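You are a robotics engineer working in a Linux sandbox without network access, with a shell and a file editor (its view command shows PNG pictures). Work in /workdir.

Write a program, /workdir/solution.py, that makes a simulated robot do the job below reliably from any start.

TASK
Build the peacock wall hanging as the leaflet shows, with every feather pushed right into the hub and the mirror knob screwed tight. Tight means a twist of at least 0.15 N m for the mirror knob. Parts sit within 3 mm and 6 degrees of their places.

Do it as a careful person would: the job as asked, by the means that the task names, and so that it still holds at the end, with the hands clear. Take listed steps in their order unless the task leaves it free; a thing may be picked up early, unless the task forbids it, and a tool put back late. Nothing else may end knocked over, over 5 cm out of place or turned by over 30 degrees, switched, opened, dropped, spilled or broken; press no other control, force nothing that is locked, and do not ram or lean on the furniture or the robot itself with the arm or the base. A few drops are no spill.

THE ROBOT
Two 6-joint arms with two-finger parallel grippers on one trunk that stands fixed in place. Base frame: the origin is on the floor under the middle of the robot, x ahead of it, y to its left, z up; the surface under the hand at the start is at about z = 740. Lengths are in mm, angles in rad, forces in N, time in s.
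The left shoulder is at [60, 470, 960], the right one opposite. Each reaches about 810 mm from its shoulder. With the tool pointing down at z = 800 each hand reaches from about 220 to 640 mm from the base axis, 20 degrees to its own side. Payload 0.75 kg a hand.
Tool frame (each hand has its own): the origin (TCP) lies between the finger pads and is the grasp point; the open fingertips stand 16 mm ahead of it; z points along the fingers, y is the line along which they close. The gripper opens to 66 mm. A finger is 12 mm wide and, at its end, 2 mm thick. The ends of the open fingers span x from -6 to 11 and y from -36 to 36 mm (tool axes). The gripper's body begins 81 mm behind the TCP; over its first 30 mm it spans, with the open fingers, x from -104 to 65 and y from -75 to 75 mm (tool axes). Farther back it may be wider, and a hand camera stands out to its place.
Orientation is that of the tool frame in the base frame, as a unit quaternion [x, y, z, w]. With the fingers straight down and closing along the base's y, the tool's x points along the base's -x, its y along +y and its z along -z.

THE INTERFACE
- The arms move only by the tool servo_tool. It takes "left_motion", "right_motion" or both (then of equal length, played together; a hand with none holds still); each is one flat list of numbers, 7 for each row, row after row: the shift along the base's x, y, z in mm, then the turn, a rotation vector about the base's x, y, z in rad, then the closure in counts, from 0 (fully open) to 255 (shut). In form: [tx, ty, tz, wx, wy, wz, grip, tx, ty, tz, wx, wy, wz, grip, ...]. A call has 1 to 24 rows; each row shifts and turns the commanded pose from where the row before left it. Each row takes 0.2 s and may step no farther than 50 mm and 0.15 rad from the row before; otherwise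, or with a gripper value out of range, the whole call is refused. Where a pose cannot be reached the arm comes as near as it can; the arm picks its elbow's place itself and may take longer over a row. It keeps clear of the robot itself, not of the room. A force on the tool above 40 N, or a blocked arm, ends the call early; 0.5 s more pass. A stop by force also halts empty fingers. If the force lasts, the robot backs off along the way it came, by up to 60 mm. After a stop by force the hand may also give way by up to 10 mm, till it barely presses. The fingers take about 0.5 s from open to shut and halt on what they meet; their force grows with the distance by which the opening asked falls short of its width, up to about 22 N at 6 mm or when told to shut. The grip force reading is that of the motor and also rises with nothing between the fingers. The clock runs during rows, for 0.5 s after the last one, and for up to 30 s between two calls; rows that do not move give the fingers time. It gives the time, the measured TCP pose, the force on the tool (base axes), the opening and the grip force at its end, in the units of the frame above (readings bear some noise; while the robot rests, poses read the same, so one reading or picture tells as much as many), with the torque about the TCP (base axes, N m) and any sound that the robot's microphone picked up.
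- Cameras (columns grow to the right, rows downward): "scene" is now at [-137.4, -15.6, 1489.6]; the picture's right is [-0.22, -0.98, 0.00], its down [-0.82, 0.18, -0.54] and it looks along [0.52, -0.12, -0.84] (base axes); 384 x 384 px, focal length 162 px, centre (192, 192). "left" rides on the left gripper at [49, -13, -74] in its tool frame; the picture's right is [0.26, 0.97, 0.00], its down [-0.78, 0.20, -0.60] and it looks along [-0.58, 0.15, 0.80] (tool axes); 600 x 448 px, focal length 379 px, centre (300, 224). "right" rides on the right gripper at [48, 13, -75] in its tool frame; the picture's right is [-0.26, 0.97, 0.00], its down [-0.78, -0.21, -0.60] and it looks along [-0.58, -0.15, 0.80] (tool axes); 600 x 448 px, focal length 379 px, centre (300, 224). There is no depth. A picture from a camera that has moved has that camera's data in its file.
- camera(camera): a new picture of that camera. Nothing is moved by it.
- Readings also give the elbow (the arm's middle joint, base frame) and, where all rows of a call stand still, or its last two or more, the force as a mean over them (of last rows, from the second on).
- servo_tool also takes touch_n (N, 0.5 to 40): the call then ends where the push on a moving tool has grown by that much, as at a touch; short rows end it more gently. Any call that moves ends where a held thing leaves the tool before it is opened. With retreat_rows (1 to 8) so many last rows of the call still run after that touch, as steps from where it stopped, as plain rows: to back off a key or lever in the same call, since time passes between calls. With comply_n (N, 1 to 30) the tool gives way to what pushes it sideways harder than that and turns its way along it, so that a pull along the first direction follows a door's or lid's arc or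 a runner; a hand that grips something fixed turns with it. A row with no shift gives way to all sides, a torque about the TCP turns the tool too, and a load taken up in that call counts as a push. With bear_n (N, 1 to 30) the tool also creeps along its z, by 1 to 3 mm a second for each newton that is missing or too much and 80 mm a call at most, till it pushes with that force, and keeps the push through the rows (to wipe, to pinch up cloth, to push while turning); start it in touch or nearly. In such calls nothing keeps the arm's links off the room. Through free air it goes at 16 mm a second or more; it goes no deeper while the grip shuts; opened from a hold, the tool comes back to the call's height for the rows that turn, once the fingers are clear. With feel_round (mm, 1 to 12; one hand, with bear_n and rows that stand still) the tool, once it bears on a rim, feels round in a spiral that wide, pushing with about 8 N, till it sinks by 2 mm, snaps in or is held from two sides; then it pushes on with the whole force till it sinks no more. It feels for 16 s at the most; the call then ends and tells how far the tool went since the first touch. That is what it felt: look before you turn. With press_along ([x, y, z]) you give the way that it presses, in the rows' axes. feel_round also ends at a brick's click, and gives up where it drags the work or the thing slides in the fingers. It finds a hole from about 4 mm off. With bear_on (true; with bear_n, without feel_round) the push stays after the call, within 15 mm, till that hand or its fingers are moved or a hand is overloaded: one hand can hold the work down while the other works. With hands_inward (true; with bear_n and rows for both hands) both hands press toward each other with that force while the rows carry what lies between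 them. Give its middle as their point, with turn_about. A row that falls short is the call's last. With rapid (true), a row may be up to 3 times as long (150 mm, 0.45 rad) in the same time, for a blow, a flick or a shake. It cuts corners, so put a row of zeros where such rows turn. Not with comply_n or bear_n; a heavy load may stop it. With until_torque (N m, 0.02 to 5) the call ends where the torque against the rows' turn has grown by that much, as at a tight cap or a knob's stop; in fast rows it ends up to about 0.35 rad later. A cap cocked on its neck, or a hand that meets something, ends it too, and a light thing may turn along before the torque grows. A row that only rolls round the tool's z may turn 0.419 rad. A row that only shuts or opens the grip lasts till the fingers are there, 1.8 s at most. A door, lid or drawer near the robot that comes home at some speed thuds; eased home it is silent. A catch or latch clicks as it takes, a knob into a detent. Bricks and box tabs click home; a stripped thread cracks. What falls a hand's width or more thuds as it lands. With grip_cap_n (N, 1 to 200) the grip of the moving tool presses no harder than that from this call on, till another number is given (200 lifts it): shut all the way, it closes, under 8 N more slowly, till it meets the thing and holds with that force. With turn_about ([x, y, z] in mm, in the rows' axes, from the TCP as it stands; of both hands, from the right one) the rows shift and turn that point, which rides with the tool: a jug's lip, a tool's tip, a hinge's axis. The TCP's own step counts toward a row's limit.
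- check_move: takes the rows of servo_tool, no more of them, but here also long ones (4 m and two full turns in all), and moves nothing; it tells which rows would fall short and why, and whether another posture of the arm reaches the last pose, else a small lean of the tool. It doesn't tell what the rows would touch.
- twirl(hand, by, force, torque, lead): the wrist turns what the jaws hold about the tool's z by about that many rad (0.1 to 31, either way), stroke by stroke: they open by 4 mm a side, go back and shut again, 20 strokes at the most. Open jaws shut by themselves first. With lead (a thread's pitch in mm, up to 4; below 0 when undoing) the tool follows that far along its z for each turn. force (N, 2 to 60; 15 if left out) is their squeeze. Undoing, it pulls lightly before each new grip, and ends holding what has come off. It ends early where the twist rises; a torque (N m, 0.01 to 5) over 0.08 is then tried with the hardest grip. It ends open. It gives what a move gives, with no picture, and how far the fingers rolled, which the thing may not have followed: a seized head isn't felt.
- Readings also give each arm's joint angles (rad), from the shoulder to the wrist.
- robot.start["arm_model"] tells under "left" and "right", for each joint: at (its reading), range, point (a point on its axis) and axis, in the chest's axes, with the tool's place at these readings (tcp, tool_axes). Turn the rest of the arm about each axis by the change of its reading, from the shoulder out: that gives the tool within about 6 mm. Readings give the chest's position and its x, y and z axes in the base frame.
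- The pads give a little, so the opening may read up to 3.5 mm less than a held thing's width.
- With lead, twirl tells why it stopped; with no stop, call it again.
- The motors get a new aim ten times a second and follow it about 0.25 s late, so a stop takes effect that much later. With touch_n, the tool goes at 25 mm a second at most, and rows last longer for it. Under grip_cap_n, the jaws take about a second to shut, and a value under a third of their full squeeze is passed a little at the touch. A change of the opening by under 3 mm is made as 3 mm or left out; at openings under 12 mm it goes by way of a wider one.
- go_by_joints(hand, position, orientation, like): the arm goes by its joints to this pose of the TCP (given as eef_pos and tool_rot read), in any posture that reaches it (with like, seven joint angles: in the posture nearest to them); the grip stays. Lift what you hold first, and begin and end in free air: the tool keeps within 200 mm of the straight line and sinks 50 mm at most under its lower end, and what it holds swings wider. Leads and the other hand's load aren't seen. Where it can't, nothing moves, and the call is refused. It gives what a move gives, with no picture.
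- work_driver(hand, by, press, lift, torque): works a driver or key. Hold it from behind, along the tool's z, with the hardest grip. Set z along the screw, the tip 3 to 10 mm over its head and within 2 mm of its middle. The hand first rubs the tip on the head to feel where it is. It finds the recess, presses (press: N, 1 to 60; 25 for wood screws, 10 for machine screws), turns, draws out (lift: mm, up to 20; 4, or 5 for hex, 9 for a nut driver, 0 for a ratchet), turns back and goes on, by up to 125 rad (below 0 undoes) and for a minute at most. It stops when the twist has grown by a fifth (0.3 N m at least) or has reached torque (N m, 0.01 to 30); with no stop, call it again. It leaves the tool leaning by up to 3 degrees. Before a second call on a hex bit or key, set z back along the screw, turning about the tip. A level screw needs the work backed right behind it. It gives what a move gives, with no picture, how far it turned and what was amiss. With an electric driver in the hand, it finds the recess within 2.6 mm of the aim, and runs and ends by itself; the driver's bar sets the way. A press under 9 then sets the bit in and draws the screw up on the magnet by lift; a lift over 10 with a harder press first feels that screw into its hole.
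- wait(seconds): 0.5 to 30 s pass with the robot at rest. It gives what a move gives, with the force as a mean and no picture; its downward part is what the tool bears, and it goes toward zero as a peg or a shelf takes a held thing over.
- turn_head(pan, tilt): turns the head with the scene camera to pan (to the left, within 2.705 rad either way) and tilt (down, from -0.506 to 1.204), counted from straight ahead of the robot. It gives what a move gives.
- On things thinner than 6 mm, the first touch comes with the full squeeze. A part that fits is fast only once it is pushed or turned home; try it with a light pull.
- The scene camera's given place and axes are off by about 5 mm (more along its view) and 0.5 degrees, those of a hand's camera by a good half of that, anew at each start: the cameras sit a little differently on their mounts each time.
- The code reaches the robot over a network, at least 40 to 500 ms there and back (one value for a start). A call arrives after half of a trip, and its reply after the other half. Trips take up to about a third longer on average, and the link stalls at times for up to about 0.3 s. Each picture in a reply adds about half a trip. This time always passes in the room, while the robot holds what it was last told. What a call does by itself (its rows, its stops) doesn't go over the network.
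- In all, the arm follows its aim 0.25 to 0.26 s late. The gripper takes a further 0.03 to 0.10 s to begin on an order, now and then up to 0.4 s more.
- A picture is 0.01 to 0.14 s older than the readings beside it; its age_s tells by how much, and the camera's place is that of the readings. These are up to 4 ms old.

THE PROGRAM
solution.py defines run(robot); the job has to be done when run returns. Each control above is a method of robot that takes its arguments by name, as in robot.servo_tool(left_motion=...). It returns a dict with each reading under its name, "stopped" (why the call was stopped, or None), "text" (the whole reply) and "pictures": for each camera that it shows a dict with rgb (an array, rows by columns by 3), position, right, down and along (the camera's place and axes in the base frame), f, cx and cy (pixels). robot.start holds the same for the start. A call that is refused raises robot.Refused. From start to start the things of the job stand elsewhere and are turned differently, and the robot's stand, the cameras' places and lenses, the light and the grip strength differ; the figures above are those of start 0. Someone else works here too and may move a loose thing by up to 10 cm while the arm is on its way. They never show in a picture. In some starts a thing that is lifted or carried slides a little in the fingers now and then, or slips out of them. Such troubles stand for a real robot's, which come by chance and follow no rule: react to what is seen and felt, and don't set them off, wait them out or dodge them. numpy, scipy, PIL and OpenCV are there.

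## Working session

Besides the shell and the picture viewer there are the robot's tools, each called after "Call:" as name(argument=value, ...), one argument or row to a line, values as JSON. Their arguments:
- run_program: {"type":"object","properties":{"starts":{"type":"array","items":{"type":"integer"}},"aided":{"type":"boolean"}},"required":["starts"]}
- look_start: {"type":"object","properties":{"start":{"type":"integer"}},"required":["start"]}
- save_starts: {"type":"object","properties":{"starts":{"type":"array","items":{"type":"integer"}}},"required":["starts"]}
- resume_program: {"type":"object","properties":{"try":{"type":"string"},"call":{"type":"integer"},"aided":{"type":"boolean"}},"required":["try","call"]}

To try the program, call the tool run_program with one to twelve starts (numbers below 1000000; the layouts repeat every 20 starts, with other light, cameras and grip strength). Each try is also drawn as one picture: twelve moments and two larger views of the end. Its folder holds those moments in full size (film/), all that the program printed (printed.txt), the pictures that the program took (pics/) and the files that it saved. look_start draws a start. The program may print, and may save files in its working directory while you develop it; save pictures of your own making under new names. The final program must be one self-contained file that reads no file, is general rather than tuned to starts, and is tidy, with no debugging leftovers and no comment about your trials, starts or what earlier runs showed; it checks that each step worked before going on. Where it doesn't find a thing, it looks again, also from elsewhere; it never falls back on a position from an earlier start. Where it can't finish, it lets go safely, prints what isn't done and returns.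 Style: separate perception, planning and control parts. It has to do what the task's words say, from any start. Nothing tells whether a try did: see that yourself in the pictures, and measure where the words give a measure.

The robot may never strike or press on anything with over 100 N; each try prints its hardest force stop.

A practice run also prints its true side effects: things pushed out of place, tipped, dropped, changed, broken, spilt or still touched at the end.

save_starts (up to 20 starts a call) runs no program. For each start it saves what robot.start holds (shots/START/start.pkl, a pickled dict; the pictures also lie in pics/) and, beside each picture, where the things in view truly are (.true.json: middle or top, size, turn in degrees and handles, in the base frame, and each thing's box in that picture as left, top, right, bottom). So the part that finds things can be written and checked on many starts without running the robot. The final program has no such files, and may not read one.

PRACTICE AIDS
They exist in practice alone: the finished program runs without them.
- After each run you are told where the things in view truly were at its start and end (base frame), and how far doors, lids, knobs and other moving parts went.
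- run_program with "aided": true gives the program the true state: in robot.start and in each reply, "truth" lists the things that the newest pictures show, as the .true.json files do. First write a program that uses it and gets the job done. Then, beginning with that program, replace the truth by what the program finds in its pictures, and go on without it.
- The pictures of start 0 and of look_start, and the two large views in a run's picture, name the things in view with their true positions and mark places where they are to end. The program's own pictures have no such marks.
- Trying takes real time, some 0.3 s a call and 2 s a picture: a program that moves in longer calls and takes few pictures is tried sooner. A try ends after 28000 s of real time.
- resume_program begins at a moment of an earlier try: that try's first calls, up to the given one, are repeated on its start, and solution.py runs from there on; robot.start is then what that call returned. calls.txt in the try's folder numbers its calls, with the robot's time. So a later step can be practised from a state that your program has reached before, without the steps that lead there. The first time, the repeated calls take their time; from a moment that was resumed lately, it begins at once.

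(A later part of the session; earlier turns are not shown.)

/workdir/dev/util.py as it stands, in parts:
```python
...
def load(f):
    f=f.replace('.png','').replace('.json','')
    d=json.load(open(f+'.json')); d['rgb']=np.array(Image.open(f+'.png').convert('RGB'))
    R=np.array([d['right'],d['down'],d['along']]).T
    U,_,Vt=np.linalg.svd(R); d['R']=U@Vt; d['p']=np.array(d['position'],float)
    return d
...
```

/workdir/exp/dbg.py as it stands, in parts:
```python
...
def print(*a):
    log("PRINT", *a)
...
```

```bash
cd /workdir && sed -n 330,749p src/30_perception.py
```

```text
        return TopView(picture, picture.read_pose, (480, 0, TABLE_Z + 8), 680, 5.0)

    @staticmethod
    def tint_round(view, board_middle):
        cells = (ellipse(board_middle, 185, count=90) - view.corner) / view.cell
        columns, rows = cells.astype(int).clip(0, len(view.rgb) - 1).T
        ring = view.layers[1:3, rows, columns]
        return np.median(ring[:, ring[1] > 0.8 * np.median(ring[1])], 1)

    def find_box(self, back, half, allowed, turn=40):
        """The best place of a box that hides the wood from -back to back along x, or from 0 on, as (score, place)."""
        ticks = np.arange(-50, 51) * self.view.cell
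        grid, best = np.stack(np.meshgrid(ticks, ticks), -1), (-1.0, None)
        for yaw in np.arange(-turn, turn + 1, 2) * DEG:
            x, y = np.moveaxis(grid @ rot_z(yaw)[:2, :2], -1, 0)
            outside = np.maximum(np.abs(x) - back if back else -x, np.abs(y) - half)
            kernel = outside * np.exp(-0.5 * (outside / 10) ** 2) * (back > 0 or x < 40)
            kernel = np.where(kernel > 0, kernel / kernel[kernel > 0].sum(), -kernel / kernel[kernel < 0].sum())
            scores = cv2.filter2D(self.wood, -1, np.float32(kernel)) * allowed
            peak = np.unravel_index(scores.argmax(), scores.shape)
            if scores[peak] > best[0]:
                best = scores[peak], flat(self.x[peak], self.y[peak], TABLE_Z, yaw)
        return best

    def front(self, limit):
        """The x at which the table's flat top begins: behind the last long, straight edge short of a limit."""
        logs = np.log(self.view.rgb[np.abs(self.y[:, 0]) < 620] + 12.0)
        steps, x = np.median(np.linalg.norm(logs[:, 2:] - logs[:, :-2], axis=2), 0), self.x[0, 1:-1]
        return min(max(x[(steps > 0.22) & (x > STAND_FRONT) & (x < limit + 20)], default=limit) + 12, limit)


class Belief:
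    """Named groups of uncertain numbers with one common covariance."""

    def __init__(self):
        self.mean, self.cover, self.slots = np.zeros(0), np.zeros((0, 0)), {}

    def __getitem__(self, key):
        return self.mean[self.slots[key]]

    def reset(self, key, mean, doubt):
        if key not in self.slots:
            self.slots[key] = np.arange(len(mean)) + len(self.mean)
            self.mean, self.cover = np.pad(self.mean, (0, len(mean))), np.pad(self.cover, (0, len(mean)))
        slots = self.slots[key]
        self.mean[slots], self.cover[slots], self.cover[:, slots] = mean, 0, 0
        self.loosen(key, doubt)

    def loosen(self, key, doubt):
        self.cover[self.slots[key], self.slots[key]] += np.square(doubt)

    def update(self, keys, predict, fit, gate=np.inf):
        """Takes in a fit, whose pose predict tells from these groups, unless it surprises too much."""
        slots = np.concatenate([self.slots[key] for key in keys])
        cover = self.cover[np.ix_(slots, slots)]
        prior, change = np.linalg.inv(cover), np.zeros(len(slots))

        def miss(by):
            return fit.twist_to(predict(self.mean[slots] + by)) - fit.twist

        for _ in range(4):
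            slopes = derivative(miss, change)
            after = np.linalg.inv(prior + slopes.T @ fit.information @ slopes)
            change -= after @ (prior @ change + slopes.T @ (fit.information @ miss(change) - fit.prior @ fit.twist))
        if change @ prior @ change > gate:
            return False
        gain = self.cover[:, slots] @ prior
        self.mean = self.mean + gain @ change
        self.cover -= gain @ (cover - after) @ gain.T
        return True


class Thing:
    """Something that lies flat; the belief holds its x, y, z and yaw."""
    tumbled = False

    def __init__(self, belief, shape):
        self.belief, self.shape = belief, shape

    def put(self, place, doubt):
        self.belief.reset(self, [*place[:3, 3], yaw_of(place)], doubt)
        return self

    def turn_to(self, yaw):
        self.belief.mean[self.belief.slots[self][3]] = yaw

    def stirred(self, shift=3.0, turn=0.04):
        self.belief.loosen(self, (shift, shift, 0.05, turn))

    @property
    def place(self):
        return flat(*self.belief[self])

    @property
    def middle(self):
        return apply(self.place, self.shape.middle)

    def solids(self, place):
        return [(prism, place @ at) for prism, at in self.shape.solids]

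    def covers(self, point):
        return self.shape.solids[0][0].distance(apply(inverse(self.place), point)) < 0


class Tumbled:
    """A part that lies tilted, on its edge or face down."""
    tumbled = True

    def __init__(self, shape, place):
        self.shape, self.place, self.middle = shape, place, apply(place, shape.centre)
        corners = apply(place, shape.corners)
        self.hull = Prism(cv2.convexHull(np.float32(corners[:, :2]))[:, 0], corners[:, 2].min(), corners[:, 2].max())

    def stirred(self):
        """Its pose is measured anew once it has been touched."""

    def solids(self, _place):
        return [(self.hull, np.eye(4))]


class Vision:
    """Finds things with the hand cameras, and on the way learns how far the joints' readings are off."""
    JOINT_DOUBT = np.array([0.018, 0.012, 0.015, 0.05, 0.045, 0.045])
    JITTER = (0.2, 0.2, 0.2, 0.0012, 0.0012, 0.0012)

    def __init__(self, robot, arms):
        self.robot, self.arms, self.belief = robot, arms, Belief()
        self.mounts, self.last_joints = {}, {arm: arm.joints for arm in arms}
        for arm in arms:
            self.belief.reset(arm, np.zeros(6), self.JOINT_DOUBT)

    def shoot(self, arm):
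        picture = Picture(self.robot.camera(camera=arm.side)["pictures"][arm.side])
        picture.arm, picture.joints = arm, arm.joints
        if arm not in self.mounts:
            self.mounts[arm] = self.measure_mount(picture)
        tool = inverse(self.mounts[arm])
        for side in (1, -1):
            picture.block(apply(tool, finger_corners(arm.opening, side)))
        self.belief.loosen(arm, 0.001 * np.sqrt(np.abs(arm.joints - self.last_joints[arm]).max()) * np.ones(6))
        self.belief.reset("jitter", np.zeros(6), self.JITTER)
        self.last_joints[arm] = arm.joints
        return picture

    @staticmethod
    def measure_mount(picture):
        """Where the camera sits on its hand, from how it sees the open fingers."""
        given = inverse(picture.read_pose) @ picture.arm.linkage.forward(picture.joints)
        fit = Fit(picture, fingertip_shape(picture.arm.opening), given, (9, 9, 9, 0.008, 0.008, 0.008),
                  reaches=(36, 28, 20, 12, 8, 5, 3, 2.5))
        return inverse(fit.frame if fit.share > 0.6 else given)

    def camera(self, picture, errors=None):
        errors = np.r_[self.belief[picture.arm], self.belief["jitter"]] if errors is None else errors
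        tool = stepped(picture.arm.linkage.forward(picture.joints + errors[:6]), errors[6:12])
        return tool @ self.mounts[picture.arm]

    def fit_lying(self, picture, shape, place, spread):
        """Fits a shape that lies flat within about spread of a place."""
        slots, slopes = self.belief.slots[picture.arm], picture.arm.linkage.jacobian(picture.joints)[3:5]
        tilt = np.sqrt(np.trace(slopes @ self.belief.cover[np.ix_(slots, slots)] @ slopes.T)) + 0.005
        guess = inverse(self.camera(picture)) @ place
        reach = np.clip(spread * picture.f / max(apply(guess, shape.middle)[2], 50), 5, 24)
        return Fit(picture, shape, guess, (spread, spread, 5, tilt, tilt, 0.1), np.geomspace(reach, 2.5, 5))

    def find(self, picture, shapes, centre, half_size):
        """Fits of shapes in a square round a point at the height of their tops."""
        camera, large = self.camera(picture), shapes[0].name == "board"
        view = TopView(picture, camera, np.add(centre, UP * 10 * large), half_size, 3.0 if large else 2.0)
        fits = []
        for shape in shapes:
            for score, x, y, yaw in view.search(shape, 3 if large else 6, (5 if large else 8) * DEG):
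                if score > 0.25:
                    place = flat(x, y, centre[2], yaw) @ pose(-shape.middle)
                    fits.append(self.fit_lying(picture, shape, place, 9 if large else 5))
                    fits[-1].score = score
        return fits

    def learn(self, picture, thing, fit, calibrate=True):
        """Takes in where a thing was seen; if that is far from where it lay, it has been moved."""
        def predict(values):
            return inverse(self.camera(picture, values[4:] if calibrate else None)) @ flat(*values[:4])

        keys = (thing, picture.arm, "jitter") if calibrate else (thing,)
        if not self.belief.update(keys, predict, fit, gate=22):
            seen = self.camera(picture) @ fit.frame
            thing.put(flat(*seen[:2, 3], thing.place[2, 3], yaw_of(seen)), (30, 30, 1, 0.3))
            self.belief.update(keys, predict, fit)
        for arm in self.arms:
            arm.offsets = self.belief[arm]

    def follow(self, picture, thing, roam=0):
        """Finds a thing where it is believed to be, or else up to roam from there; it seldom turns on the spot."""
        def merit(fit):
            step = step_between(thing.place, self.camera(picture) @ fit.frame)
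            return fit.share * fit.matched / (1 + abs(step[5]) * (1.5 if norm(step[:2]) < 15 else 0.4))

        fit = self.fit_lying(picture, thing.shape, thing.place, 4)
        if not fit.convinces(0.7):
            fit = max(fit, self.fit_lying(picture, thing.shape, thing.place, 10), key=merit)
        if roam and not fit.convinces(0.6):
            fit = max([fit, *self.find(picture, [thing.shape], thing.middle, roam + 60)], key=merit)
        place = self.camera(picture) @ fit.frame
        others = [self.fit_lying(picture, thing.shape, place @ turn, 4) for turn in thing.shape.look_alikes]
        if max([fit, *others], key=merit) is not fit: log("RETRY alias", fit.matched, max(o.matched for o in others))  # DBG
        fit = max([fit, *others], key=merit)
        log("    follow", thing.shape.name, fit.matched, fit.expected)  # DBG
        seen = fit.convinces(0.5 if fit.matched < 75 else 0.36)
        if seen:
            self.learn(picture, thing, fit)
        return seen

    def in_hand(self, picture, shape, held):
        """The fit of a held part, whose pose in the tool frame was the one given."""
        guess = inverse(self.mounts[picture.arm]) @ held
        fits = []
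        for shift in (0, -5, 5):
            fits.append(Fit(picture, shape, shifted(guess, guess[:3, :3] @ held[0, :3] * shift),
                            (3, 3, 3, 0.06, 0.06, 0.08), reaches=(20, 14, 9, 5, 3, 2.5)))
        return max(fits, key=lambda fit: fit.matched)


class Bench:
    """What is known of the things on the table."""

    def __init__(self, vision):
        self.vision, self.loose, self.filled, self.last_seen = vision, [], (), {}
        self.board = self.leaflet = self.front = self.tint_of_wood = None
        self.trays, self.fixtures, self.scene_error = [], [], np.zeros(3)

    def thing(self, name, place, doubt=(30, 30, 2, 0.3)):
        return Thing(self.vision.belief, SHAPES[name]).put(place, doubt)

    def survey(self, picture):
        """Finds the board, the trays, the leaflet and the table's edge in a picture of the scene camera."""
        view = TableMap.overview(picture)
        score, x, y, yaw = view.search(SHAPES["board"], 1, 5 * DEG)[0]
        self.tint_of_wood = TableMap.tint_round(view, (x, y))
        table = TableMap(view, self.tint_of_wood)
        trays = [table.find_box(*TRAY_HALF, (side * (table.y - y) > 150) & (table.x < 650)) for side in (1, -1)]
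        leaflet = table.find_box(0, LEAFLET_HALF_WIDTH, (table.x > x + 60) & (table.x < 850) & (np.abs(table.y) < 300))
        log("survey", score, x, y, yaw / DEG, [(s, desc(t)) for s, t in trays + [leaflet]])  # DBG
        if min(score, leaflet[0], *(tray[0] for tray in trays)) < 0.5:
            return False
        self.board = self.thing("board", flat(x, y, TABLE_Z + BOARD_THICKNESS, yaw) @ pose(-SHAPES["board"].middle))
        self.trays = [self.thing("tray", place) for _, place in trays]
        self.leaflet = self.thing("leaflet", leaflet[1])
        self.fixtures = [self.leaflet, self.thing("stand", np.eye(4))]
        self.front = table.front(min(apply(tray.place, tray.shape.rim)[:, 0].min() for tray in self.trays))
        return True

    def realign(self, error):
        """Takes out the scene camera's error, as it shows in the board's place unless that has been moved."""
        if norm(error[:2] / (55, 25)) < 1:
            self.scene_error, self.front = error, self.front - error[0]
            for thing in (*self.trays, self.leaflet):
                thing.put(shifted(thing.place, -error), (30, 30, 2, 0.3))

    def resurvey(self, picture):
        """Notes where a tray is now, if a picture of the scene camera shows that it has been moved."""
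        table = TableMap(TableMap.overview(picture), self.tint_of_wood)
        for tray in self.trays:
            x, y, _ = tray.middle
            score, place = table.find_box(*TRAY_HALF, np.hypot(table.x - x, table.y - y) < 150, 90)
            place = shifted(place, -self.scene_error)
            log("resurvey", round(score, 2), desc(place), desc(tray.place))  # DBG
            if score > 0.5 and norm(step_between(tray.place, place) * (1, 1, 0, 0, 0, 200)) > 30:
                tray.put(place, (30, 30, 2, 0.3))

    def solids(self, without=()):
        """Every known solid with its pose."""
        things = [self.board, *self.trays, *self.fixtures, *self.loose]
        return [solid for thing in things if thing and thing not in without for solid in thing.solids(thing.place)]

    def ground(self, point):
        """The height of the surface that a part lies on at a point."""
        if self.board.covers(point):
            return TABLE_Z + BOARD_THICKNESS
        return TABLE_Z + TRAY_FLOOR * any(tray.covers(point) for tray in self.trays)

    def mark(self, seat, filled):
        self.filled = tuple(other for other in SEATS if (filled if other is seat else other in self.filled))
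        self.board.shape = board_with(self.filled)

    def seat_of(self, part):
        """The seat in which a loose part sticks, or None."""
        place = inverse(self.board.place) @ part.place
        return next((seat for seat in SEATS if seat.shape is part.shape and seat.has_taken(place)), None)

    def seats_near(self, part):
        """The open seats on which a loose part may be caught."""
        middle = apply(inverse(self.board.place), part.middle)
        return [seat for seat in SEATS if seat.shape is part.shape and seat not in self.filled
                and norm(middle - apply(seat.place, part.shape.middle)) < 35]

    def parts(self, shape):
        return [part for part in self.loose if part.shape is shape]

    def board_and_riders(self):
        """The board and the loose parts that lie flat on it."""
        return [self.board, *(part for part in self.loose if not part.tumbled and self.board.covers(part.middle))]

    def in_view(self, picture, thing):
        """How many of a thing's edge samples a picture should show."""
        return len(visible_edges(picture, thing.shape, inverse(self.vision.camera(picture)) @ thing.place))

    def observe(self, picture, centre, half_size):
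        """Brings the loose parts in a square round a point up to date, and the trays."""
        vision = self.vision
        for tray in self.trays:
            self.refine_tray(picture, tray)
        wanted = list({seat.shape: None for seat in SEATS if seat not in self.filled})
        fits = vision.find(picture, wanted, (*centre[:2], TABLE_Z + TRAY_FLOOR + PART_THICKNESS), half_size)
        camera, seen = vision.camera(picture), []
        taken = [(seat.shape, inverse(camera) @ self.board.place @ seat.place) for seat in self.filled]
        taken += [(part.shape, inverse(camera) @ part.place) for part in self.loose if part.tumbled]
        for fit in sorted(fits, key=lambda fit: -fit.score - fit.share):
            place = camera @ fit.frame
            log("      fit", fit.shape.name, round(fit.score, 2), fit.matched, fit.expected, desc(place))  # DBG
            if (fit.score + fit.share > 1.1 and fit.convinces()
                    and not any(fixture.covers(apply(place, fit.shape.middle)) for fixture in self.fixtures)
                    and not any(same_spot(picture, fit.shape, fit.frame, *other) for other in taken)):
                taken.append((fit.shape, fit.frame))
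                seen.append(self.record(picture, fit, place))
        for part in self.loose:
            if (part not in seen and not part.tumbled and np.abs(part.middle - centre)[:2].max() < half_size
                    and self.in_view(picture, part) > 0.5 * len(part.shape.edges) and not vision.follow(picture, part)
                    and vision.fit_lying(picture, part.shape, part.place, 4).share < 0.35):
                self.forget(part)
        log("    observe", [(p.shape.name, p.middle.round().tolist(), round(yaw_of(p.place) / DEG)) for p in seen])  # DBG

    def forget(self, part):
        self.loose = [other for other in self.loose if other is not part]
        self.last_seen[part.shape] = part.middle

    def record(self, picture, fit, place):
        middle = apply(place, fit.shape.middle)
        there = [part for part in self.loose if not part.tumbled and np.linalg.norm(
            (apply(part.place, part.shape.landmarks) - apply(place, fit.shape.landmarks))[:, :2], axis=1).min() < 18]
        part = next((part for part in there if part.shape is fit.shape), None) or self.thing(fit.shape.name, place)
        part.put(flat(*place[:2, 3], self.ground(middle), yaw_of(place)), (10, 10, 1.5, 0.2))
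        self.vision.learn(picture, part, fit)
        if part.shape.round:
            part.turn_to(yaw_of(self.board.place))
        self.loose = [other for other in self.loose if other not in there] + [part]
        return part

    def clues(self, picture, shape):
        """What a picture shows beyond the things that are known; seated feathers have some play."""
        grounds = [(thing.shape, thing.place) for thing in (*self.trays, self.board)]
        known = [(thing.shape, thing.place) for thing in (self.board, *self.loose)]
        known += [(seat.shape, self.board.place @ seat.place @ flat(0, 0, 0, turn * DEG))
                  for seat, turn in product(self.filled, (-4, 4)) if seat.slides]
        return Clues(picture, self.vision.camera(picture), shape, grounds, known)

    def traces(self, views, centre, half_size, heights):
        """The spots round a point where views show most of a part's colour, and the area of that in square mm."""
        ticks = np.arange(-half_size, half_size + 1, 3.0)
        grid = np.stack(np.meshgrid(ticks + centre[0], ticks + centre[1], np.add(heights, TABLE_Z)), -1).reshape(-1, 3)
        x, y, _ = apply(inverse(self.leaflet.place), grid).T
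        on_table = (grid[:, 0] > max(STAND_FRONT, self.front - 40)) & (np.abs(grid[:, 1]) < STAND_HALF_WIDTH - 60)
        grid = grid[on_table & ((x < -5) | (np.abs(y) > LEAFLET_HALF_WIDTH + x))]
        amounts = np.mean([view.trace(grid) for view in views], 0)
        best = np.argsort(-amounts)[:40 * len(heights)]
        return grid[best], 9 * amounts[best].sum() / len(heights)

    def make_out(self, views, shape, centre):
        """A part that lies near a point in any way, or None."""
        heights = (5, 11, 17, 23, 30, 41, 53)
        spots, _ = self.traces(views, centre, 105, heights if self.board.covers(centre) else heights[:5])
        if not len(spots):
            return None
        place, area = find_tumbled(views, shape, spots, TABLE_Z + (50 if any(map(self.board.covers, spots)) else 17))
        log("  EXAMINED", shape.name, "area %.0f" % area, "tilt %.0f" % (np.arccos(place[2, 2].clip(-1, 1)) / DEG), desc(place), np.ptp(apply(place, shape.rim)[:, 2]).round(), apply(place, shape.corners)[:, 2].min().round())  # DBG
        _FOUND.append((_CALLS[1], len(views), shape.name, centre, place, area))  # DBG
        return Tumbled(shape, place) if area > 100 else None

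    def settled(self, part):
        """A tumbled part as one that lies flat, if it does."""
        place, rim, level = part.place, apply(part.place, part.shape.rim), self.ground(part.middle)
        if place[2, 2] < 0.99 or np.abs(rim[:, 2] - level).max() > 4.5 or np.ptp(rim[:, 2]) > 5:
            return part
        return self.thing(part.shape.name, flat(*place[:2, 3], level, yaw_of(place)), (4, 4, 1.5, 0.1))

    def refine_tray(self, picture, tray):
        """A short piece of the rim may only confirm a tray's place, for other edges look like it."""
        count = self.in_view(picture, tray)
        if count > 25:
            guesses = [(0, 0, 5), (0, 0, 12), *product((0, -20, 20), (0, -20, 20), [20])][:11 if count > 110 else 1]
            fit = max((self.vision.fit_lying(picture, tray.shape, shifted(tray.place, (x, y, 0)), spread)
                       for x, y, spread in guesses), key=lambda fit: fit.matched)
            if fit.convinces(0.6 if count > 110 else 0.75):
                tray.stirred()
                self.vision.learn(picture, tray, fit, calibrate=False)
            log("    tray", fit.matched, fit.expected, desc(tray.place))  # DBG

    def hide_behind_board(self, picture, without=None):
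        frame = inverse(self.vision.camera(picture)) @ self.board.place
        shape = board_with(tuple(seat for seat in self.filled if seat is not without))
        picture.solids = [(prism, frame @ at) for prism, at in shape.solids]
        return frame

    def check(self, picture, seat, share=0.5):
        """The pose of the part at a seat in the board's frame, or None unless that share of its edges shows there."""
        board = self.hide_behind_board(picture, seat)
        doubt = (4, 4, 0.15, 0.002, 0.002, 0.1) if seat.slides else (0.6, 0.6, 4, 0.03, 0.03, 0.03)
        fits = [Fit(picture, seat.shape, board @ seat.before(back), doubt) for back in (0, 5, 10, 15)]
        if seat is KNOB_SEAT and not any(fit.convinces() for fit in fits):
            cocked = (seat.before(5) @ pose(rotation=rot(heading(yaw * DEG) / 4)) for yaw in range(0, 360, 60))
            fits = [Fit(picture, seat.shape, board @ place, (2, 2, 3, 0.12, 0.12, 0.03)) for place in cocked]
        fit, picture.solids = max(fits, key=lambda fit: fit.matched), []
        log("    check", seat.shape.name, fit.matched, fit.expected, len(seat.shape.edges))  # DBG
        shows = fit.convinces(share) and fit.matched > 0.6 * share * len(seat.shape.edges)
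        return inverse(board) @ fit.frame if shows else None


def same_spot(picture, shape, frame, other_shape, other_frame):
    """Whether two fitted shapes explain the same spot of a picture, such as the round eye of a feather."""
    a, b = apply(frame, shape.landmarks), apply(other_frame, other_shape.landmarks)
    return np.any(np.linalg.norm(picture.project(a) - picture.project(b), axis=1) * a[:, 2] / picture.f < (22, 12))
```

```bash
cd /workdir && sed -n 300,368p src/40_planning.py; cat dev/lg.sh; cat resume.sh; cat dev/rp.py; cat dev/ed.py
```

```text
        """For each seat, the best way to take a part straight there, or None."""
        board = self.bench.board.place
        picks = self.picks(part, [grasp for grasp in GRASPS[part.shape.name] if grasp.final])
        best = []
        for seat in seats:
            moves = [Move(pick.cost + self.mounting_cost(pick.arm, pick.grasp, seat, board),
                          pick.arm, part, pick.grasp, pick.opening, seat) for pick in picks if seat.shape is part.shape]
            best.append(next((move for move in sorted(moves, key=lambda move: move.cost)
                              if move.cost < np.inf and self.fits_at_seat(move.grasp, seat)), None))
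        return best

    def refit_move(self, part, seat):
        """The best way to press home a part that is in its seat; as that guides it, any grasp will do."""
        moves = [move for move in self.picks(part, GRASPS[part.shape.name]) if self.fits_at_seat(move.grasp, seat)]
        for move in moves:
            move.seat, home = seat, self.bench.board.place @ seat.before(-1) @ move.grasp.frame
            move.cost += self.effort(move.arm, home) + 3 * (not move.grasp.final)
        return cheapest(move for move in moves if move.cost < np.inf)

    def free_places(self, part, near, margin=10.0):
        """Places on the table, in a tray or on the board with room for a part, the nearest ones first."""
        bench, shape, solids = self.bench, part.shape, self.bench.solids([part])
        spots = np.array(list(product(np.arange(bench.front + 30, 620, 30), np.arange(-540, 541, 30), [0])))
        for spot in sorted(spots, key=lambda spot: norm((spot - near)[:2])):
            level = bench.ground(spot)
            higher = [(prism, frame) for prism, frame in solids if frame[2, 3] + prism.top > level + 3]
            if clearance(spot[None] + UP * level, higher) > 20:
                for yaw in np.arange(0, 360, 360 if shape.round else 30) * DEG:
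                    place = flat(*spot[:2], level, yaw) @ pose(-shape.middle * (1, 1, 0))
                    rim = apply(place, shape.rim)
                    if (rim[:, 0].min() > bench.front + margin and clearance(rim, higher) > 12
                            and all(abs(bench.ground(point) - level) < 1 for point in rim[::3])):
                        yield place

    def room_to_let_go(self, arm, part, grasp, place):
        tool, points = place @ grasp.release, hand_points(round(grasp.width) + 12)
        return (self.effort(arm, tool) < np.inf and self.effort(arm, raised(tool, 40), 0.03) < np.inf
                and clearance(apply(tool, points), self.obstacles(place, [part])) > 6)

    def relay_move(self, part, seats):
        """The best way to put a part down where either arm can take it for one of the seats."""
        board, moves = self.bench.board.place, []
        finals = [(grasp.cost + self.mounting_cost(arm, grasp, seat, board), arm, grasp)
                  for arm, grasp, seat in product(self.arms, GRASPS[part.shape.name], seats)
                  if grasp.final and seat.shape is part.shape and self.fits_at_seat(grasp, seat)]
        finals = sorted((final for final in finals if final[0] < np.inf), key=lambda final: final[0])[:12]
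        picks = sorted(self.picks(part, GRASPS[part.shape.name]), key=lambda pick: pick.cost)[:120]
        if not finals or not picks:
            return None
        takers = {picks[0].arm, finals[0][1]}
        near = part.middle if len(takers) == 1 else np.array([self.bench.front, 0, 0])
        for place in self.free_places(part, near):
            then = next((cost + self.effort(arm, place @ grasp.frame) for cost, arm, grasp in finals
                         if self.room_to_let_go(arm, part, grasp, place)), None)
            first = then is not None and next(
                (pick for pick in picks if self.room_to_let_go(pick.arm, part, pick.grasp, place)), None)
            if first:
                cost = RELAY_COST + first.cost + then + self.effort(first.arm, place @ first.grasp.frame)
                moves.append(Move(cost, first.arm, part, first.grasp, first.opening, place=place))
                if len(moves) > 40 or cost < RELAY_COST + picks[0].cost + finals[0][0] + 0.3:
                    break
        return cheapest(moves)

    def pinches(self, part):
        """The ways in which a tumbled part can be taken: the pinch, the opening and the fingers' room."""
        solids, skin = self.bench.solids([part]), apply(part.place, part.shape.skin[0])
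        for (point, across, width), roll, side in product(pinch_sites(part.shape), (0, 10, -10, 22, -22), (1, -1)):
            x, y, z = part.place[:3, :3] @ across * side
            slope = np.arcsin(np.clip(z, -1, 1)) + roll * DEG
#!/bin/bash
# lg.sh run from to [grep -v pattern]
awk -v a=$2 -v b=$3 -F/ '/^ *[0-9]+\/[0-9]+ /{on=($1+0>=a && $1+0<=b)} on' runs/$1/log.txt | grep -Ev "${4:-      fit|    route|    follow|    tray}" | grep -E "^ *[0-9]+/" | sed 's/np.float[0-9]*//g; s/\.0,/,/g; s/\.0\]/]/g; s/ feather/F/g; s/  */ /g' | cut -c1-${5:-170}
#!/bin/bash
# resume.sh RUN CALL [exp file]
cd /workdir
echo "STATE = '$(cat runs/$1/state_$2.bin)'" > /tmp/state.py
./build.sh "/tmp/state.py $3"
exec(open('dev/lib.py').read())
import os, io, zlib, base64, re
sys.path.insert(0,'dev')
from pic import files
def st(v): return '[%.1f %.1f %.1f | %.1f %.1f %.1f]' % (*v[:3], *(v[3:] / DEG))
def gd(g): return 'w%.0f lean(%.0f %.0f)' % (g.width, *np.degrees(np.arcsin(g.frame[:2, 2])))
_CALLS=[0,0]
_d=open('exp/dbg.py').read(); exec(_d[_d.index('def _names'):_d.index('_SHOTS = {}')])
def states(run): return sorted(int(re.findall(r'\d+',f)[-1]) for f in glob.glob(f'runs/{run}/state_*.bin'))
def job_at(run,call): return _load(open(f'runs/{run}/state_{max(s for s in states(run) if s<=call)}.bin').read(),None)
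def shot(run,n,job,opening=66):
    f=files(run)[n-1]; side='left' if 'left' in f else 'right'; arm=[a for a in job.hands if a.side==side][0]
    S=start_of(int(run.split('start')[1])%20); p=Picture(loadpic(f)); p.arm=arm
    given=inverse(arm.linkage.forward(joints_of(S[side+'_joint angles'])))@Picture(S['pictures'][side]).read_pose
    p.joints=arm.linkage.solve(p.read_pose@inverse(given)); blockf(p,job.vision.mounts[arm],opening); return p
def recorded(run,n):
    """picture n with the recorded camera, board, load"""
    T,S=pickle.load(open(f"runs/{run}/truth.pkl","rb")); s=S[n]; p=Picture(loadpic(files(run)[n-1+int(os.environ.get("OFF",0))])); blockf(p,s['mount'],s['opening'])
    if s['load']: p.solids=[(pr,inverse(s['mount'])@s['held']@at) for pr,at in SHAPES[s['load']].solids]
    return p,s,T.get(n)
import re
G,M,P,L,C,J = ['src/%s.py' % n for n in ('10_geometry','20_models','30_perception','40_planning','50_control','60_job')]
def sub(path, a, b, n=1):
    s = open(path).read()
    assert s.count(a) >= 1, (path, a)
    if n == 1: assert s.count(a) == 1, (path, a, s.count(a))
    open(path, 'w').write(s.replace(a, b))
def between(path, a, b, new):
    s = open(path).read(); i = s.index(a); j = s.index(b, i + 1) if b else len(s)
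    open(path, 'w').write(s[:i] + new + s[j:])
```

```bash
cd /workdir && dev/lg.sh 066_start8806 425 470 'route|follow|fit |tray|carry' | cut -c1-220 | head -60; ls runs/066_start8806/ | tr '\n' ' ' | cut -c1-900
```

```text
 427/128 check longF 120 142 180
 427/128 review 6 longF [-0.2 0.0 -0.0 | 0.0 0.0 0.5] error 0.6
 427/128 MOVE left longF [671.2 390.3 740.2 | 0.0 0.0 45.1] w7 lean(10 -12) cost 9.1 [586.3 367.0 745.0 | 0.0 0.0 90] 
 430/129 observe []
 434/130 down [-0.2 -0.0 0.1 | -0.0 -0.0 0.2] 25
 435/130 grip 0.0 7
 435/130 PRINT Setback: the fingers missed the longF
 442/133 EXAMINED longF area 1011 tilt 8 [711.4 333.4 745.3 | 6.5 5.0 49.5] 5.0 741.0
 444/134 observe [('longF', [751, 374, 750], 52)]
 444/134 board cost inf [((0.1), [0, 20]), ((1.2), [0, -20])]
 448/136 resurvey 0.88 [474.3 470.2 740.0 | 0.0 0.0 -8] [481.1 473.2 739.7 | 0.0 0.0 -8.3]
 448/136 resurvey 0.91 [489.3 -229.8 740.0 | 0.0 0.0 -2] [498.9 -225.6 739.3 | 0.0 0.0 -2.2]
 450/137 observe [('longF', [750, 373, 750], 52)]
 450/137 board cost inf [((0.1), [0, 20]), ((1.2), [0, -20])]
 450/137 PRINT Setback: nothing in reach would help
 450/137 board cost inf [((0.1), [0, 20]), ((1.2), [0, -20])]
 454/139 resurvey 0.89 [474.3 470.2 740.0 | 0.0 0.0 -8] [480.5 473.0 739.8 | 0.0 0.0 -8.3]
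 454/139 resurvey 0.91 [489.3 -229.8 740.0 | 0.0 0.0 -2] [498.9 -225.6 739.3 | 0.0 0.0 -2.2]
 456/140 observe [('longF', [751, 373, 750], 52)]
 456/140 board cost inf [((0.1), [0, 20]), ((1.2), [0, -20])]
 456/140 PRINT Setback: nothing in reach would help
 456/140 board cost inf [((0.1), [0, 20]), ((1.2), [0, -20])]
 460/142 resurvey 0.88 [474.3 470.2 740.0 | 0.0 0.0 -8] [481.1 472.6 739.8 | 0.0 0.0 -8.2]
 460/142 resurvey 0.91 [489.3 -229.8 740.0 | 0.0 0.0 -2] [498.9 -225.6 739.3 | 0.0 0.0 -2.2]
 462/143 observe [('longF', [750, 372, 750], 52)]
 462/143 board cost inf [((0.1), [0, 20]), ((1.2), [0, -20])]
 462/143 PRINT Setback: nothing in reach would help
 462/143 board cost inf [((0.1), [0, 20]), ((1.2), [0, -20])]
 466/145 resurvey 0.88 [474.3 470.2 740.0 | 0.0 0.0 -8] [479.9 472.0 739.7 | 0.0 0.0 -8.3]
 466/145 resurvey 0.91 [489.3 -229.8 740.0 | 0.0 0.0 -2] [498.9 -225.6 739.3 | 0.0 0.0 -2.2]
 468/146 observe [('longF', [750, 372, 750], 52)]
 468/146 board cost inf [((0.1), [0, 20]), ((1.2), [0, -20])]
 468/146 PRINT Setback: nothing in reach would help
 468/146 board cost inf [((0.1), [0, 20]), ((1.2), [0, -20])]
calls.txt film film.png found.pkl log.txt pics printed.txt solution.py state_105.bin state_118.bin state_131.bin state_144.bin state_170.bin state_194.bin state_211.bin state_236.bin state_249.bin state_262.bin state_281.bin state_309.bin state_327.bin state_353.bin state_377.bin state_40.bin state_402.bin state_427.bin state_436.bin state_450.bin state_456.bin state_462.bin state_468.bin state_474.bin state_53.bin state_66.bin state_79.bin state_92.bin truth.pkl 
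```

```bash
cd /workdir && cat runs/066_start8806/printed.txt | head -20; python3 - <<'E'
import pickle,numpy as np
T,S=pickle.load(open('runs/066_start8806/truth.pkl','rb'))
ks=sorted(T)
print(ks[:5], type(T[ks[0]]))
t=T[ks[0]]
print(t if len(str(t))<3000 else str(t)[:3000])
E
sed -n 1,140p src/20_models.py | grep -n "def \|^[A-Z_]* =" 
```

```text
 435/130 the fingers missed the long feather
 450/137 nothing in reach would help
 456/140 nothing in reach would help
 462/143 nothing in reach would help
 468/146 nothing in reach would help
 474/149 nothing in reach would help
 480/152 nothing in reach would help
 480/152 Giving up: the same step has failed again and again
 481/152 Not done: the long feathers, the wings, the body, the mirror knob,
{'ghost long feather': 1, 'refit short feather': 1} moves 22 [481, 152] real 1068 cpu 219
[1, 2, 3, 4, 5] <class 'list'>
[{'name': 'peacock board', 'centre': [502.0, 119.0, 766.0], 'size': [296.0, 206.0, 53.0], 'yaw': -164.0, 'tilt': 0, 'foot_top_z': [740.0, 793.0]}, {'name': 'long feather', 'centre': [365.0, 491.0, 750.0], 'size': [106.0, 30.0, 10.0], 'yaw': -98.0, 'tilt': 0, 'foot_top_z': [745.0, 755.0]}, {'name': 'short feather', 'centre': [403.0, -134.0, 750.0], 'size': [64.0, 24.0, 10.0], 'yaw': -2.0, 'tilt': 0, 'foot_top_z': [745.0, 755.0]}, {'name': 'long feather', 'centre': [422.0, 483.0, 750.0], 'size': [106.0, 30.0, 10.0], 'yaw': -98.0, 'tilt': 0, 'foot_top_z': [745.0, 755.0]}, {'name': 'short feather', 'centre': [400.0, -190.0, 750.0], 'size': [64.0, 24.0, 10.0], 'yaw': -2.0, 'tilt': 0, 'foot_top_z': [745.0, 755.0]}, {'name': 'long feather', 'centre': [479.0, 475.0, 750.0], 'size': [106.0, 30.0, 10.0], 'yaw': -98.0, 'tilt': 0, 'foot_top_z': [745.0, 755.0]}, {'name': 'short feather', 'centre': [398.0, -246.0, 750.0],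 'size': [64.0, 24.0, 10.0], 'yaw': -2.0, 'tilt': 0, 'foot_top_z': [745.0, 755.0]}, {'name': 'long feather', 'centre': [537.0, 467.0, 750.0], 'size': [106.0, 30.0, 10.0], 'yaw': -98.0, 'tilt': 0, 'foot_top_z': [745.0, 755.0]}, {'name': 'short feather', 'centre': [396.0, -302.0, 750.0], 'size': [64.0, 24.0, 10.0], 'yaw': -2.0, 'tilt': 0, 'foot_top_z': [745.0, 755.0]}, {'name': 'long feather', 'centre': [707.0, 431.0, 745.0], 'size': [106.0, 30.0, 10.0], 'yaw': 45.0, 'tilt': 0, 'foot_top_z': [740.0, 750.0]}, {'name': 'peacock wing', 'centre': [489.0, -127.0, 750.0], 'size': [52.0, 56.0, 10.0], 'yaw': -64.0, 'tilt': 0, 'foot_top_z': [745.0, 755.0]}, {'name': 'peacock wing', 'centre': [573.0, -210.0, 750.0], 'size': [52.0, 56.0, 10.0], 'yaw': 80.0, 'tilt': 0, 'foot_top_z': [745.0, 755.0]}, {'name': 'peacock body', 'centre': [573.0, -292.0, 750.0], 'size': [42.0, 113.0, 10.0], 'yaw': -92.0, 'tilt': 0, 'foot_top_z': [745.0, 755.0]}, {'name': 'peacock piece tray', 'centre': [499.0, -222.0, 746.0], 'size': [250.0, 310.0, 12.0], 'yaw': -92.0, 'tilt': 0, 'foot_top_z': [740.0, 752.0]}, {'name': 'long feather tray', 'centre': [479.0, 475.0, 746.0], 'size': [250.0, 310.0, 12.0], 'yaw': -98.0, 'tilt': 0, 'foot_top_z': [740.0, 752.0]}]
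5:COLOURS = dict(
12:TABLE_Z = 740.0
13:STAND_FRONT = 178.0
14:STAND_HALF_WIDTH = 700.0
15:STAND_TOP = 825.0
16:TRAY_HALF = np.array([155.0, 125.0])
17:TRAY_FLOOR = 5.0
18:TRAY_HEIGHT = 12.0
19:LEAFLET_HALF_WIDTH = 210.0
20:LEAFLET_HEIGHT = 300.0
21:LEAFLET_LEAN = 0.3
22:BOARD_THICKNESS = 10.0
23:BOARD_CENTRE = np.array([0.0, 27.0, 0.0])
24:PART_THICKNESS = 10.0
25:HUB_RADIUS = 51.7
26:HUB_HEIGHT = 14.6
27:SLOT_END = 32.0
28:KNOB_RADIUS = 13.5
29:KNOB_HEIGHT = 14.0
30:STUD = np.array([0.0, -12.0])
31:STUD_TOP = 43.0
32:DOWEL = np.array([0.0, 22.0])
33:DOWEL_TOP = 33.0
34:WING_PEGS = np.array([[22.0, -6.0], [26.0, -26.0]])
35:PEG_TOP = 23.6
36:BARE_SPOTS = [(x * side, y) for x, y in ((45, 124), (114, 66), (130, -42)) for side in (1, -1)]
38:LONG_FEATHER = dict(
43:SHORT_FEATHER = dict(
48:FEATHER_MARK = 20.55
49:WING_OUTLINE = [
54:WING_STROKES = [
57:BODY_OUTLINE = [
64:BODY_DOTS = [(2.3, -37.7), (6.3, -34.9), (9.7, -31.4), (12.5, -27.4), (14.5, -22.9), (15.8, -18.2),
68:def ellipse(centre, a, b=None, start=0, end=360, count=24):
73:def rectangle(a, b):
77:def slot_angle(slot):
86:    def __init__(self, outline, bottom, top):
96:    def distance(self, points):
108:    def __init__(self, name, colour=None, back="wood", ground="grey"):
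116:    def add_edges(self, points, tangents, left, right, width=0.0, wall=0.0, strength=1.0):
124:    def add_path(self, corners, z, left, right, closed=False, step=2.5, **style):
130:    def add_ring(self, centre, a, b, z, inner, outer, count, **style):
135:    def add_oval(self, centre, a, b, z, inner, outer, count, **style):
139:    def add_hole(self, centre, radius, lining):
```

```bash
cd /workdir && sed -n 140,427p src/20_models.py
```

```text
        self.add_ring(centre, radius, radius, PART_THICKNESS, lining, self.colour, count=12)
        self.add_patch(ellipse(centre, radius), PART_THICKNESS, "dark")
        self.holes.append(centre)

    def add_dots(self, centres, z, ground, colour, width):
        for tangent in np.eye(3)[:2]:
            self.add_edges(np.c_[centres, np.full(len(centres), z)], tangent, ground, colour, width=width)

    def add_patch(self, outline, z, colour):
        self.patches.append((colour, np.c_[outline, np.full(len(outline), z)]))

    def add_solid(self, outline, bottom, top):
        if not self.solids:
            self.outline = np.array(outline, float)
            self.middle = np.r_[(self.outline.min(0) + self.outline.max(0)) / 2, top]
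        self.solids.append((Prism(outline, bottom, top), np.eye(4)))

    def add_slab(self, outline, ground="grey"):
        self.add_path(outline, PART_THICKNESS, self.colour, ground, closed=True, wall=PART_THICKNESS)
        self.add_patch(outline, PART_THICKNESS, self.colour)
        self.add_solid(outline, 0, PART_THICKNESS)

    @property
    def centre(self):
        return self.middle * (1, 1, 0.5)

    @cached_property
    def landmarks(self):
        """The middle of the top face, and the point of it that lies deepest within the outline."""
        prism = self.solids[0][0]
        cell = np.unravel_index(prism.map.argmin(), prism.map.shape)[::-1]
        return np.array([self.middle, [*(prism.corner + np.multiply(cell, prism.CELL)), prism.top]])

    @cached_property
    def rim(self):
        """Points all round the outline, at the level of the origin."""
        ends = zip(self.outline, np.roll(self.outline, -1, 0))
        points = np.vstack([np.linspace(a, b, 1 + int(norm(b - a) / 10), endpoint=False) for a, b in ends])
        return np.c_[points, np.zeros(len(points))]

    @cached_property
    def corners(self):
        """Points all round the outline, at the bottom and at the top."""
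        return np.r_[self.rim, self.rim + UP * self.middle[2]]

    @cached_property
    def skin(self):
        """Samples of a part's whole surface: their points, outward areas and colours' numbers; -1 for a wall."""
        prism, names, step = self.solids[0][0], list(COLOURS), 3.5
        ticks = (np.arange(-20, 21) * step + middle for middle in self.middle[:2])
        face = np.array([(x, y, prism.top) for x, y in product(*ticks)])
        face = face[prism.distance(face) < -0.3]
        paints, backs = (np.full(len(face), names.index(colour)) for colour in (self.colour, self.back))
        for colour, outline in self.patches:
            paints[Prism(outline[:, :2], 0, 0).distance(face) < -0.6] = names.index(colour)
        for hole in self.holes:
            backs[np.linalg.norm(face[:, :2] - hole, axis=1) < 3.2] = names.index("dark")
        samples = [(point, UP * step ** 2, colour) for point, colour in zip(face, paints)]
        samples += [(point * (1, 1, 0), -UP * step ** 2, colour) for point, colour in zip(face, backs)]
        for (a, b), share in product(zip(self.rim, np.roll(self.rim, -1, 0)), (1 / 6, 1 / 2, 5 / 6)):
            samples.append((a + (b - a + UP * prism.top) * share, np.cross(b - a, UP) * prism.top / 3, -1))
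        return [np.array(column) for column in zip(*samples)]

    def joined(self, other, at, firmly):
        """This shape with another one on it, whose edges count only if it sits there firmly."""
        result = copy(self)
        edges = other.edges[:None if firmly else 0].copy()
        edges["point"], edges["tangent"] = apply(at, edges["point"]), edges["tangent"] @ at[:3, :3].T
        result.edges = np.r_[self.edges, edges]
        result.patches = self.patches + [(colour, apply(at, outline)) for colour, outline in other.patches]
        result.solids = self.solids + [(prism, at @ frame) for prism, frame in other.solids]
        return result


def feather_shape(name, half, colour, quill, eye):
    """Its origin lies under the stem's tip, and x runs to the head."""
    shape, z, half = Shape(name, colour), PART_THICKNESS, np.array(half, float)
    shape.add_slab(np.r_[half * [1, -1], half[::-1]])
    shape.add_path([(FEATHER_MARK, -3), (FEATHER_MARK, 3)], z, colour, "white", step=2, width=1.2)
    shape.add_path([(23, 0), (quill, 0)], z, colour, "yellow", width=1.0)
    shape.add_patch([(23, -0.3), (quill, -0.3), (quill, 0.3), (23, 0.3)], z, "yellow")
    for inner, x, a, b in eye:
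        shape.add_oval((x, 0), a, b, z, inner, colour, count=20)
        colour = inner
    return shape


def wing_shape(name, side):
    """Its frame is that of the board when it sits in its place."""
    shape, z, mirror = Shape(name, "orange"), PART_THICKNESS, np.array([side, 1])
    shape.add_slab((WING_OUTLINE * mirror)[::side], "straw")
    for stroke in WING_STROKES:
        shape.add_path(stroke * mirror, z, "orange", "amber", width=1.3)
        shape.add_patch(np.r_[np.add(stroke, 0.4), np.add(stroke, -0.4)[::-1]] * mirror, z, "yellow")
    for peg in WING_PEGS:
        shape.add_hole(peg * mirror, 3.2, "umber")
    return shape


def body_shape():
    """Its frame is that of the board when it sits in its place."""
    shape, z = Shape("body", "blue"), PART_THICKNESS
    shape.add_slab(BODY_OUTLINE)
    for pin in (STUD, DOWEL):
        shape.add_hole(pin, 3.1, "dark")
    shape.add_oval((2.1, 62.1), 3.5, 3.5, z, "white", "blue", count=10)
    shape.add_path([(-7.5, 38.2), (6.9, 40.1)], z, "blue", "yellow", width=2.0)
    shape.add_path([(11.5, 54.6), (11.5, 63.1)], z, "blue", "yellow")
    shape.add_patch([(11.5, 55), (22, 57), (22, 59), (11.5, 62.6)], z, "yellow")
    shape.add_dots(np.r_[BODY_DOTS, np.multiply(BODY_DOTS, [-1, 1])], z, "blue", "teal", 1.8)
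    return shape


def knob_shape():
    shape = Shape("knob", "gold", "gold")
    shape.round, shape.holes = True, [(0, 0)]
    shape.add_solid(ellipse((0, 0), KNOB_RADIUS), 0, KNOB_HEIGHT)
    shape.add_oval((0, 0), 13.2, 13.2, KNOB_HEIGHT, "gold", "grey", count=36, wall=KNOB_HEIGHT, strength=0.7)
    shape.add_oval((0, 0), 8.85, 8.85, KNOB_HEIGHT, "mirror", "gold", count=48, strength=0.7)
    return shape


def board_shape():
    """Its origin is the hub's centre on the board's face, and y runs up the middle of the fan."""
    shape = Shape("board", ground="wood")
    shape.look_alikes = [flat(0, 0, 0, slot_angle(slot) - slot_angle(0)) for slot in (-2, -1, 1, 2)]
    edge = np.r_[ellipse((0, 0), 148, end=180, count=61), [(-148, -50), (-140, -58), (140, -58), (148, -50)]]
    shape.add_solid(edge, -BOARD_THICKNESS, 0)
    shape.add_patch(edge, 0, "cream")
    border = np.r_[[(144.15, -48)], ellipse((0, 0), 144.2, end=180, count=91), [(-144.15, -48)]]
    for line in (border, [(-135, -54.33), (135, -54.33)]):
        shape.add_path(line, 0, "cream", "purple", step=5, width=2.5)
    for side in (1, -1):
        shape.add_patch(ellipse((111.8 * side, -25.9), 16), 0, "pink")
        shape.add_oval((111.8 * side, -25.9), 4.85, 4.85, 0, "yellow", "cream", count=10)
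    hub = np.r_[ellipse((0, 0), HUB_RADIUS, end=180, count=46), [(-35.8, -39.8), (35.8, -39.8)]]
    shape.add_solid(hub, 0, HUB_HEIGHT)
    shape.add_patch(hub, HUB_HEIGHT, "gold")
    shape.add_path(hub[:46], HUB_HEIGHT, "gold", "cream", step=3.5, wall=np.nan)
    shape.add_path(np.roll(hub, -45, 0)[:4], HUB_HEIGHT, "gold", "cream", step=3.5, wall=np.nan)
    for slot in range(9):
        axes, colour = rot_z(slot_angle(slot))[:2, :2].T, "teal" if slot % 2 else "green"
        for line in ([(37.5, -3.43), (50, -3.43)], [(50, 3.43), (37.5, 3.43)], [(36.05, 2.4), (36.05, -2.4)]):
            shape.add_path(line @ axes, HUB_HEIGHT, colour, "gold", step=2)
        shape.add_patch([(36, -3.4), (51.5, -3.4), (51.5, 3.4), (36, 3.4)] @ axes, HUB_HEIGHT, colour)
        shape.add_dots([(57, 0), (63, 0), (69, 0), (75, 0)] @ axes, 0, "cream", "dot", 1.5)
    pins = [(STUD, STUD_TOP), (DOWEL, DOWEL_TOP)]
    for centre, top in pins + [(peg * [side, 1], PEG_TOP) for peg in WING_PEGS for side in (1, -1)]:
        shape.add_solid(ellipse(centre, 3), HUB_HEIGHT, top)
    return shape


def tray_shape():
    shape, outer, inner = Shape("tray"), rectangle(*TRAY_HALF), rectangle(*TRAY_HALF - 5)
    shape.add_solid(outer, 0, TRAY_FLOOR)
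    shape.add_patch(outer, TRAY_HEIGHT, "grey")
    shape.add_solid(np.r_[outer, outer[:1], inner[:1], inner[::-1]], TRAY_FLOOR, TRAY_HEIGHT)
    shape.add_path(outer, TRAY_HEIGHT, "grey", "wood", closed=True, step=5, wall=TRAY_HEIGHT)
    shape.hides_own_edges = False
    return shape


def leaflet_shape():
    """A flight of steps round the leaning sheet. Its origin is the middle of its foot, and x runs back."""
    shape = Shape("leaflet")
    for level in np.arange(0, LEAFLET_HEIGHT, 50):
        shape.add_solid(rectangle(100, LEAFLET_HALF_WIDTH) + (100 + level * LEAFLET_LEAN, 0), level, level + 50)
    return shape


def stand_shape():
    shape = Shape("stand")
    shape.add_solid(rectangle(150, STAND_HALF_WIDTH) + (STAND_FRONT - 150, 0), 0, STAND_TOP)
    return shape


def fingertip_shape(opening):
    """The outlines of both fingers' ends as a hand camera sees them, in the tool frame."""
    shape = Shape("fingers")
    lines = [((12.25, 10.1, -4), (8.1, 2.1, 15.75), np.linspace(0, 0.9, 10)),
             ((8.1, 0, 15.75), (-1.55, -0.15, 15.5), np.linspace(0.15, 0.85, 8)),
             ((-1.55, -0.15, 15.5), (-8.5, 1.76, -4), np.linspace(0.1, 1.2, 10))]
    for side in (1, -1):
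        for a, b, shares in lines:
            a, b = (np.add(end, (0, opening / 2 + 0.08, 0)) * (1, side, 1) for end in (a, b))
            shape.add_edges(a + np.outer(shares, b - a), (b - a) * side, "black", "grey")
    return shape


def finger_corners(opening, side, length=80.0):
    """The corners of one finger's hull up to so far behind its tip, in the tool frame."""
    tip = np.array([(8.1, 0, 15.75), (8.1, 2.1, 15.75), (-1.6, 2.1, 15.5), (-1.6, 0, 15.5)])
    taper = np.array([(0.21, 0, -1), (0.21, 0.41, -1), (-0.36, 0.41, -1), (-0.36, 0.09, -1)])
    return (np.r_[tip, tip + taper * length] + (0, opening / 2, 0)) * (1, side, 1)


@cache
def hand_points(opening):
    """Points all over the fingers, the gripper's body and its camera, in the tool frame."""
    points = [(x, y, z) for x in np.linspace(-104, 75, 6) for y in np.linspace(-75, 75, 5) for z in (-81, -150)]
    points += [(60, y, -70) for y in (-30, 0, 30)]
    for side in (1, -1):
        for length in (0, 3, 6, 9, 14, 20, 30, 45, 62, 80):
            corners = finger_corners(opening, side, length)[4:]
            points += [*corners, *(corners + np.roll(corners, 1, 0)) / 2]
    return np.array(points)


@cache
def closing_points(opening, width):
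    """Points all over the way that the fingers' ends take as they shut on something of a width."""
    points = np.vstack([hand_points(gap) for gap in range(opening, width - 1, -3)])
    return points[points[:, 2] > 0]


FINGERTIP = np.array([3.3, 0.0, 15.7])
SHAPES = {shape.name: shape for shape in (
    board_shape(), tray_shape(), leaflet_shape(), stand_shape(),
    feather_shape("short feather", **SHORT_FEATHER), feather_shape("long feather", **LONG_FEATHER),
    wing_shape("right wing", 1), wing_shape("left wing", -1), body_shape(), knob_shape())}


class Seat:
    """Where a part belongs, in the board's frame. A part without pins slides in along its -x.

    gates are the distances from home at which the part meets the slot's mouth or a pin's top.
    """

    def __init__(self, name, place, pins=(), pin_tops=()):
        self.shape, self.place, self.pins, self.slides = SHAPES[name], place, pins, not pins
        self.entry = np.array([1.0, 0, 0]) if self.slides else UP
        self.gates = [HUB_RADIUS - SLOT_END] if self.slides else [top - place[2, 3] for top in pin_tops]

    def before(self, distance, height=0.0, dip=0.0):
        """The place that lies this far back on the way in, lifted and with the tip dipped."""
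        return self.place @ pose(self.entry * distance + UP * height, rot_y(-dip))

    def miss(self, place):
        """How far a part is from home: back along the way in, beside it, and turned."""
        change = inverse(self.place) @ place
        point = np.zeros(3) if self.slides else self.shape.middle
        shift = apply(change, point) - point
        back = shift @ self.entry
        return back, norm(shift - back * self.entry), 0.0 if self.shape.round else norm(rotvec(change))

    def error(self, place):
        """How far a part is from its place in mm, a turn of 2 degrees counting as 1 mm."""
        back, _, turn = self.miss(place)
        middle = apply(place, self.shape.middle) - apply(self.place, self.shape.middle)
        way = self.place[:3, :3] @ self.entry
        return max(np.hypot(max(back + 0.5 * self.slides, 0), norm(middle - (middle @ way) * way)), turn / DEG / 2)

    def aside(self, place, gate):
        """The level miss, in the board's axes, of the stem's tip or of the holes."""
        point = np.r_[self.pins[gate], 0] if self.pins else np.zeros(3)
        shift = (apply(place, point) - apply(self.place, point)) * (1, 1, 0)
        way = self.place[:3, :3] @ self.entry
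        return shift - (shift @ way) * way

    def has_taken(self, place, gate=0):
        """Whether a part is past a gate."""
        back, beside, turn = self.miss(place)
        return -4 < back < self.gates[gate] - (1 if self.shape.round else 2) and beside < 4 and turn < 0.25


def feather_seats(name, slots):
    return [Seat(name, flat(0, 0, 0, slot_angle(slot)) @ flat(SLOT_END, 0)) for slot in slots]


LEAFLET_STEPS = {
    "the short feathers": feather_seats("short feather", (1, 3, 5, 7)),
    "the long feathers": feather_seats("long feather", (0, 2, 4, 6, 8)),
    "the wings": [Seat(name, flat(0, 0, HUB_HEIGHT), [WING_PEGS.mean(0) * (side, 1)], [PEG_TOP])
                  for name, side in (("right wing", 1), ("left wing", -1))],
    "the body": [Seat("body", flat(0, 0, HUB_HEIGHT + PART_THICKNESS), [STUD, DOWEL], [STUD_TOP, DOWEL_TOP])],
    "the mirror knob": [Seat("knob", flat(*STUD, HUB_HEIGHT + 2 * PART_THICKNESS), [(0, 0)], [STUD_TOP])]}
SEATS = [seat for seats in LEAFLET_STEPS.values() for seat in seats]
KNOB_SEAT = SEATS[-1]


@cache
def board_with(seats):
    shape = SHAPES["board"]
    for seat in seats:
        shape = shape.joined(seat.shape, seat.place, firmly=not seat.slides)
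    return shape
```

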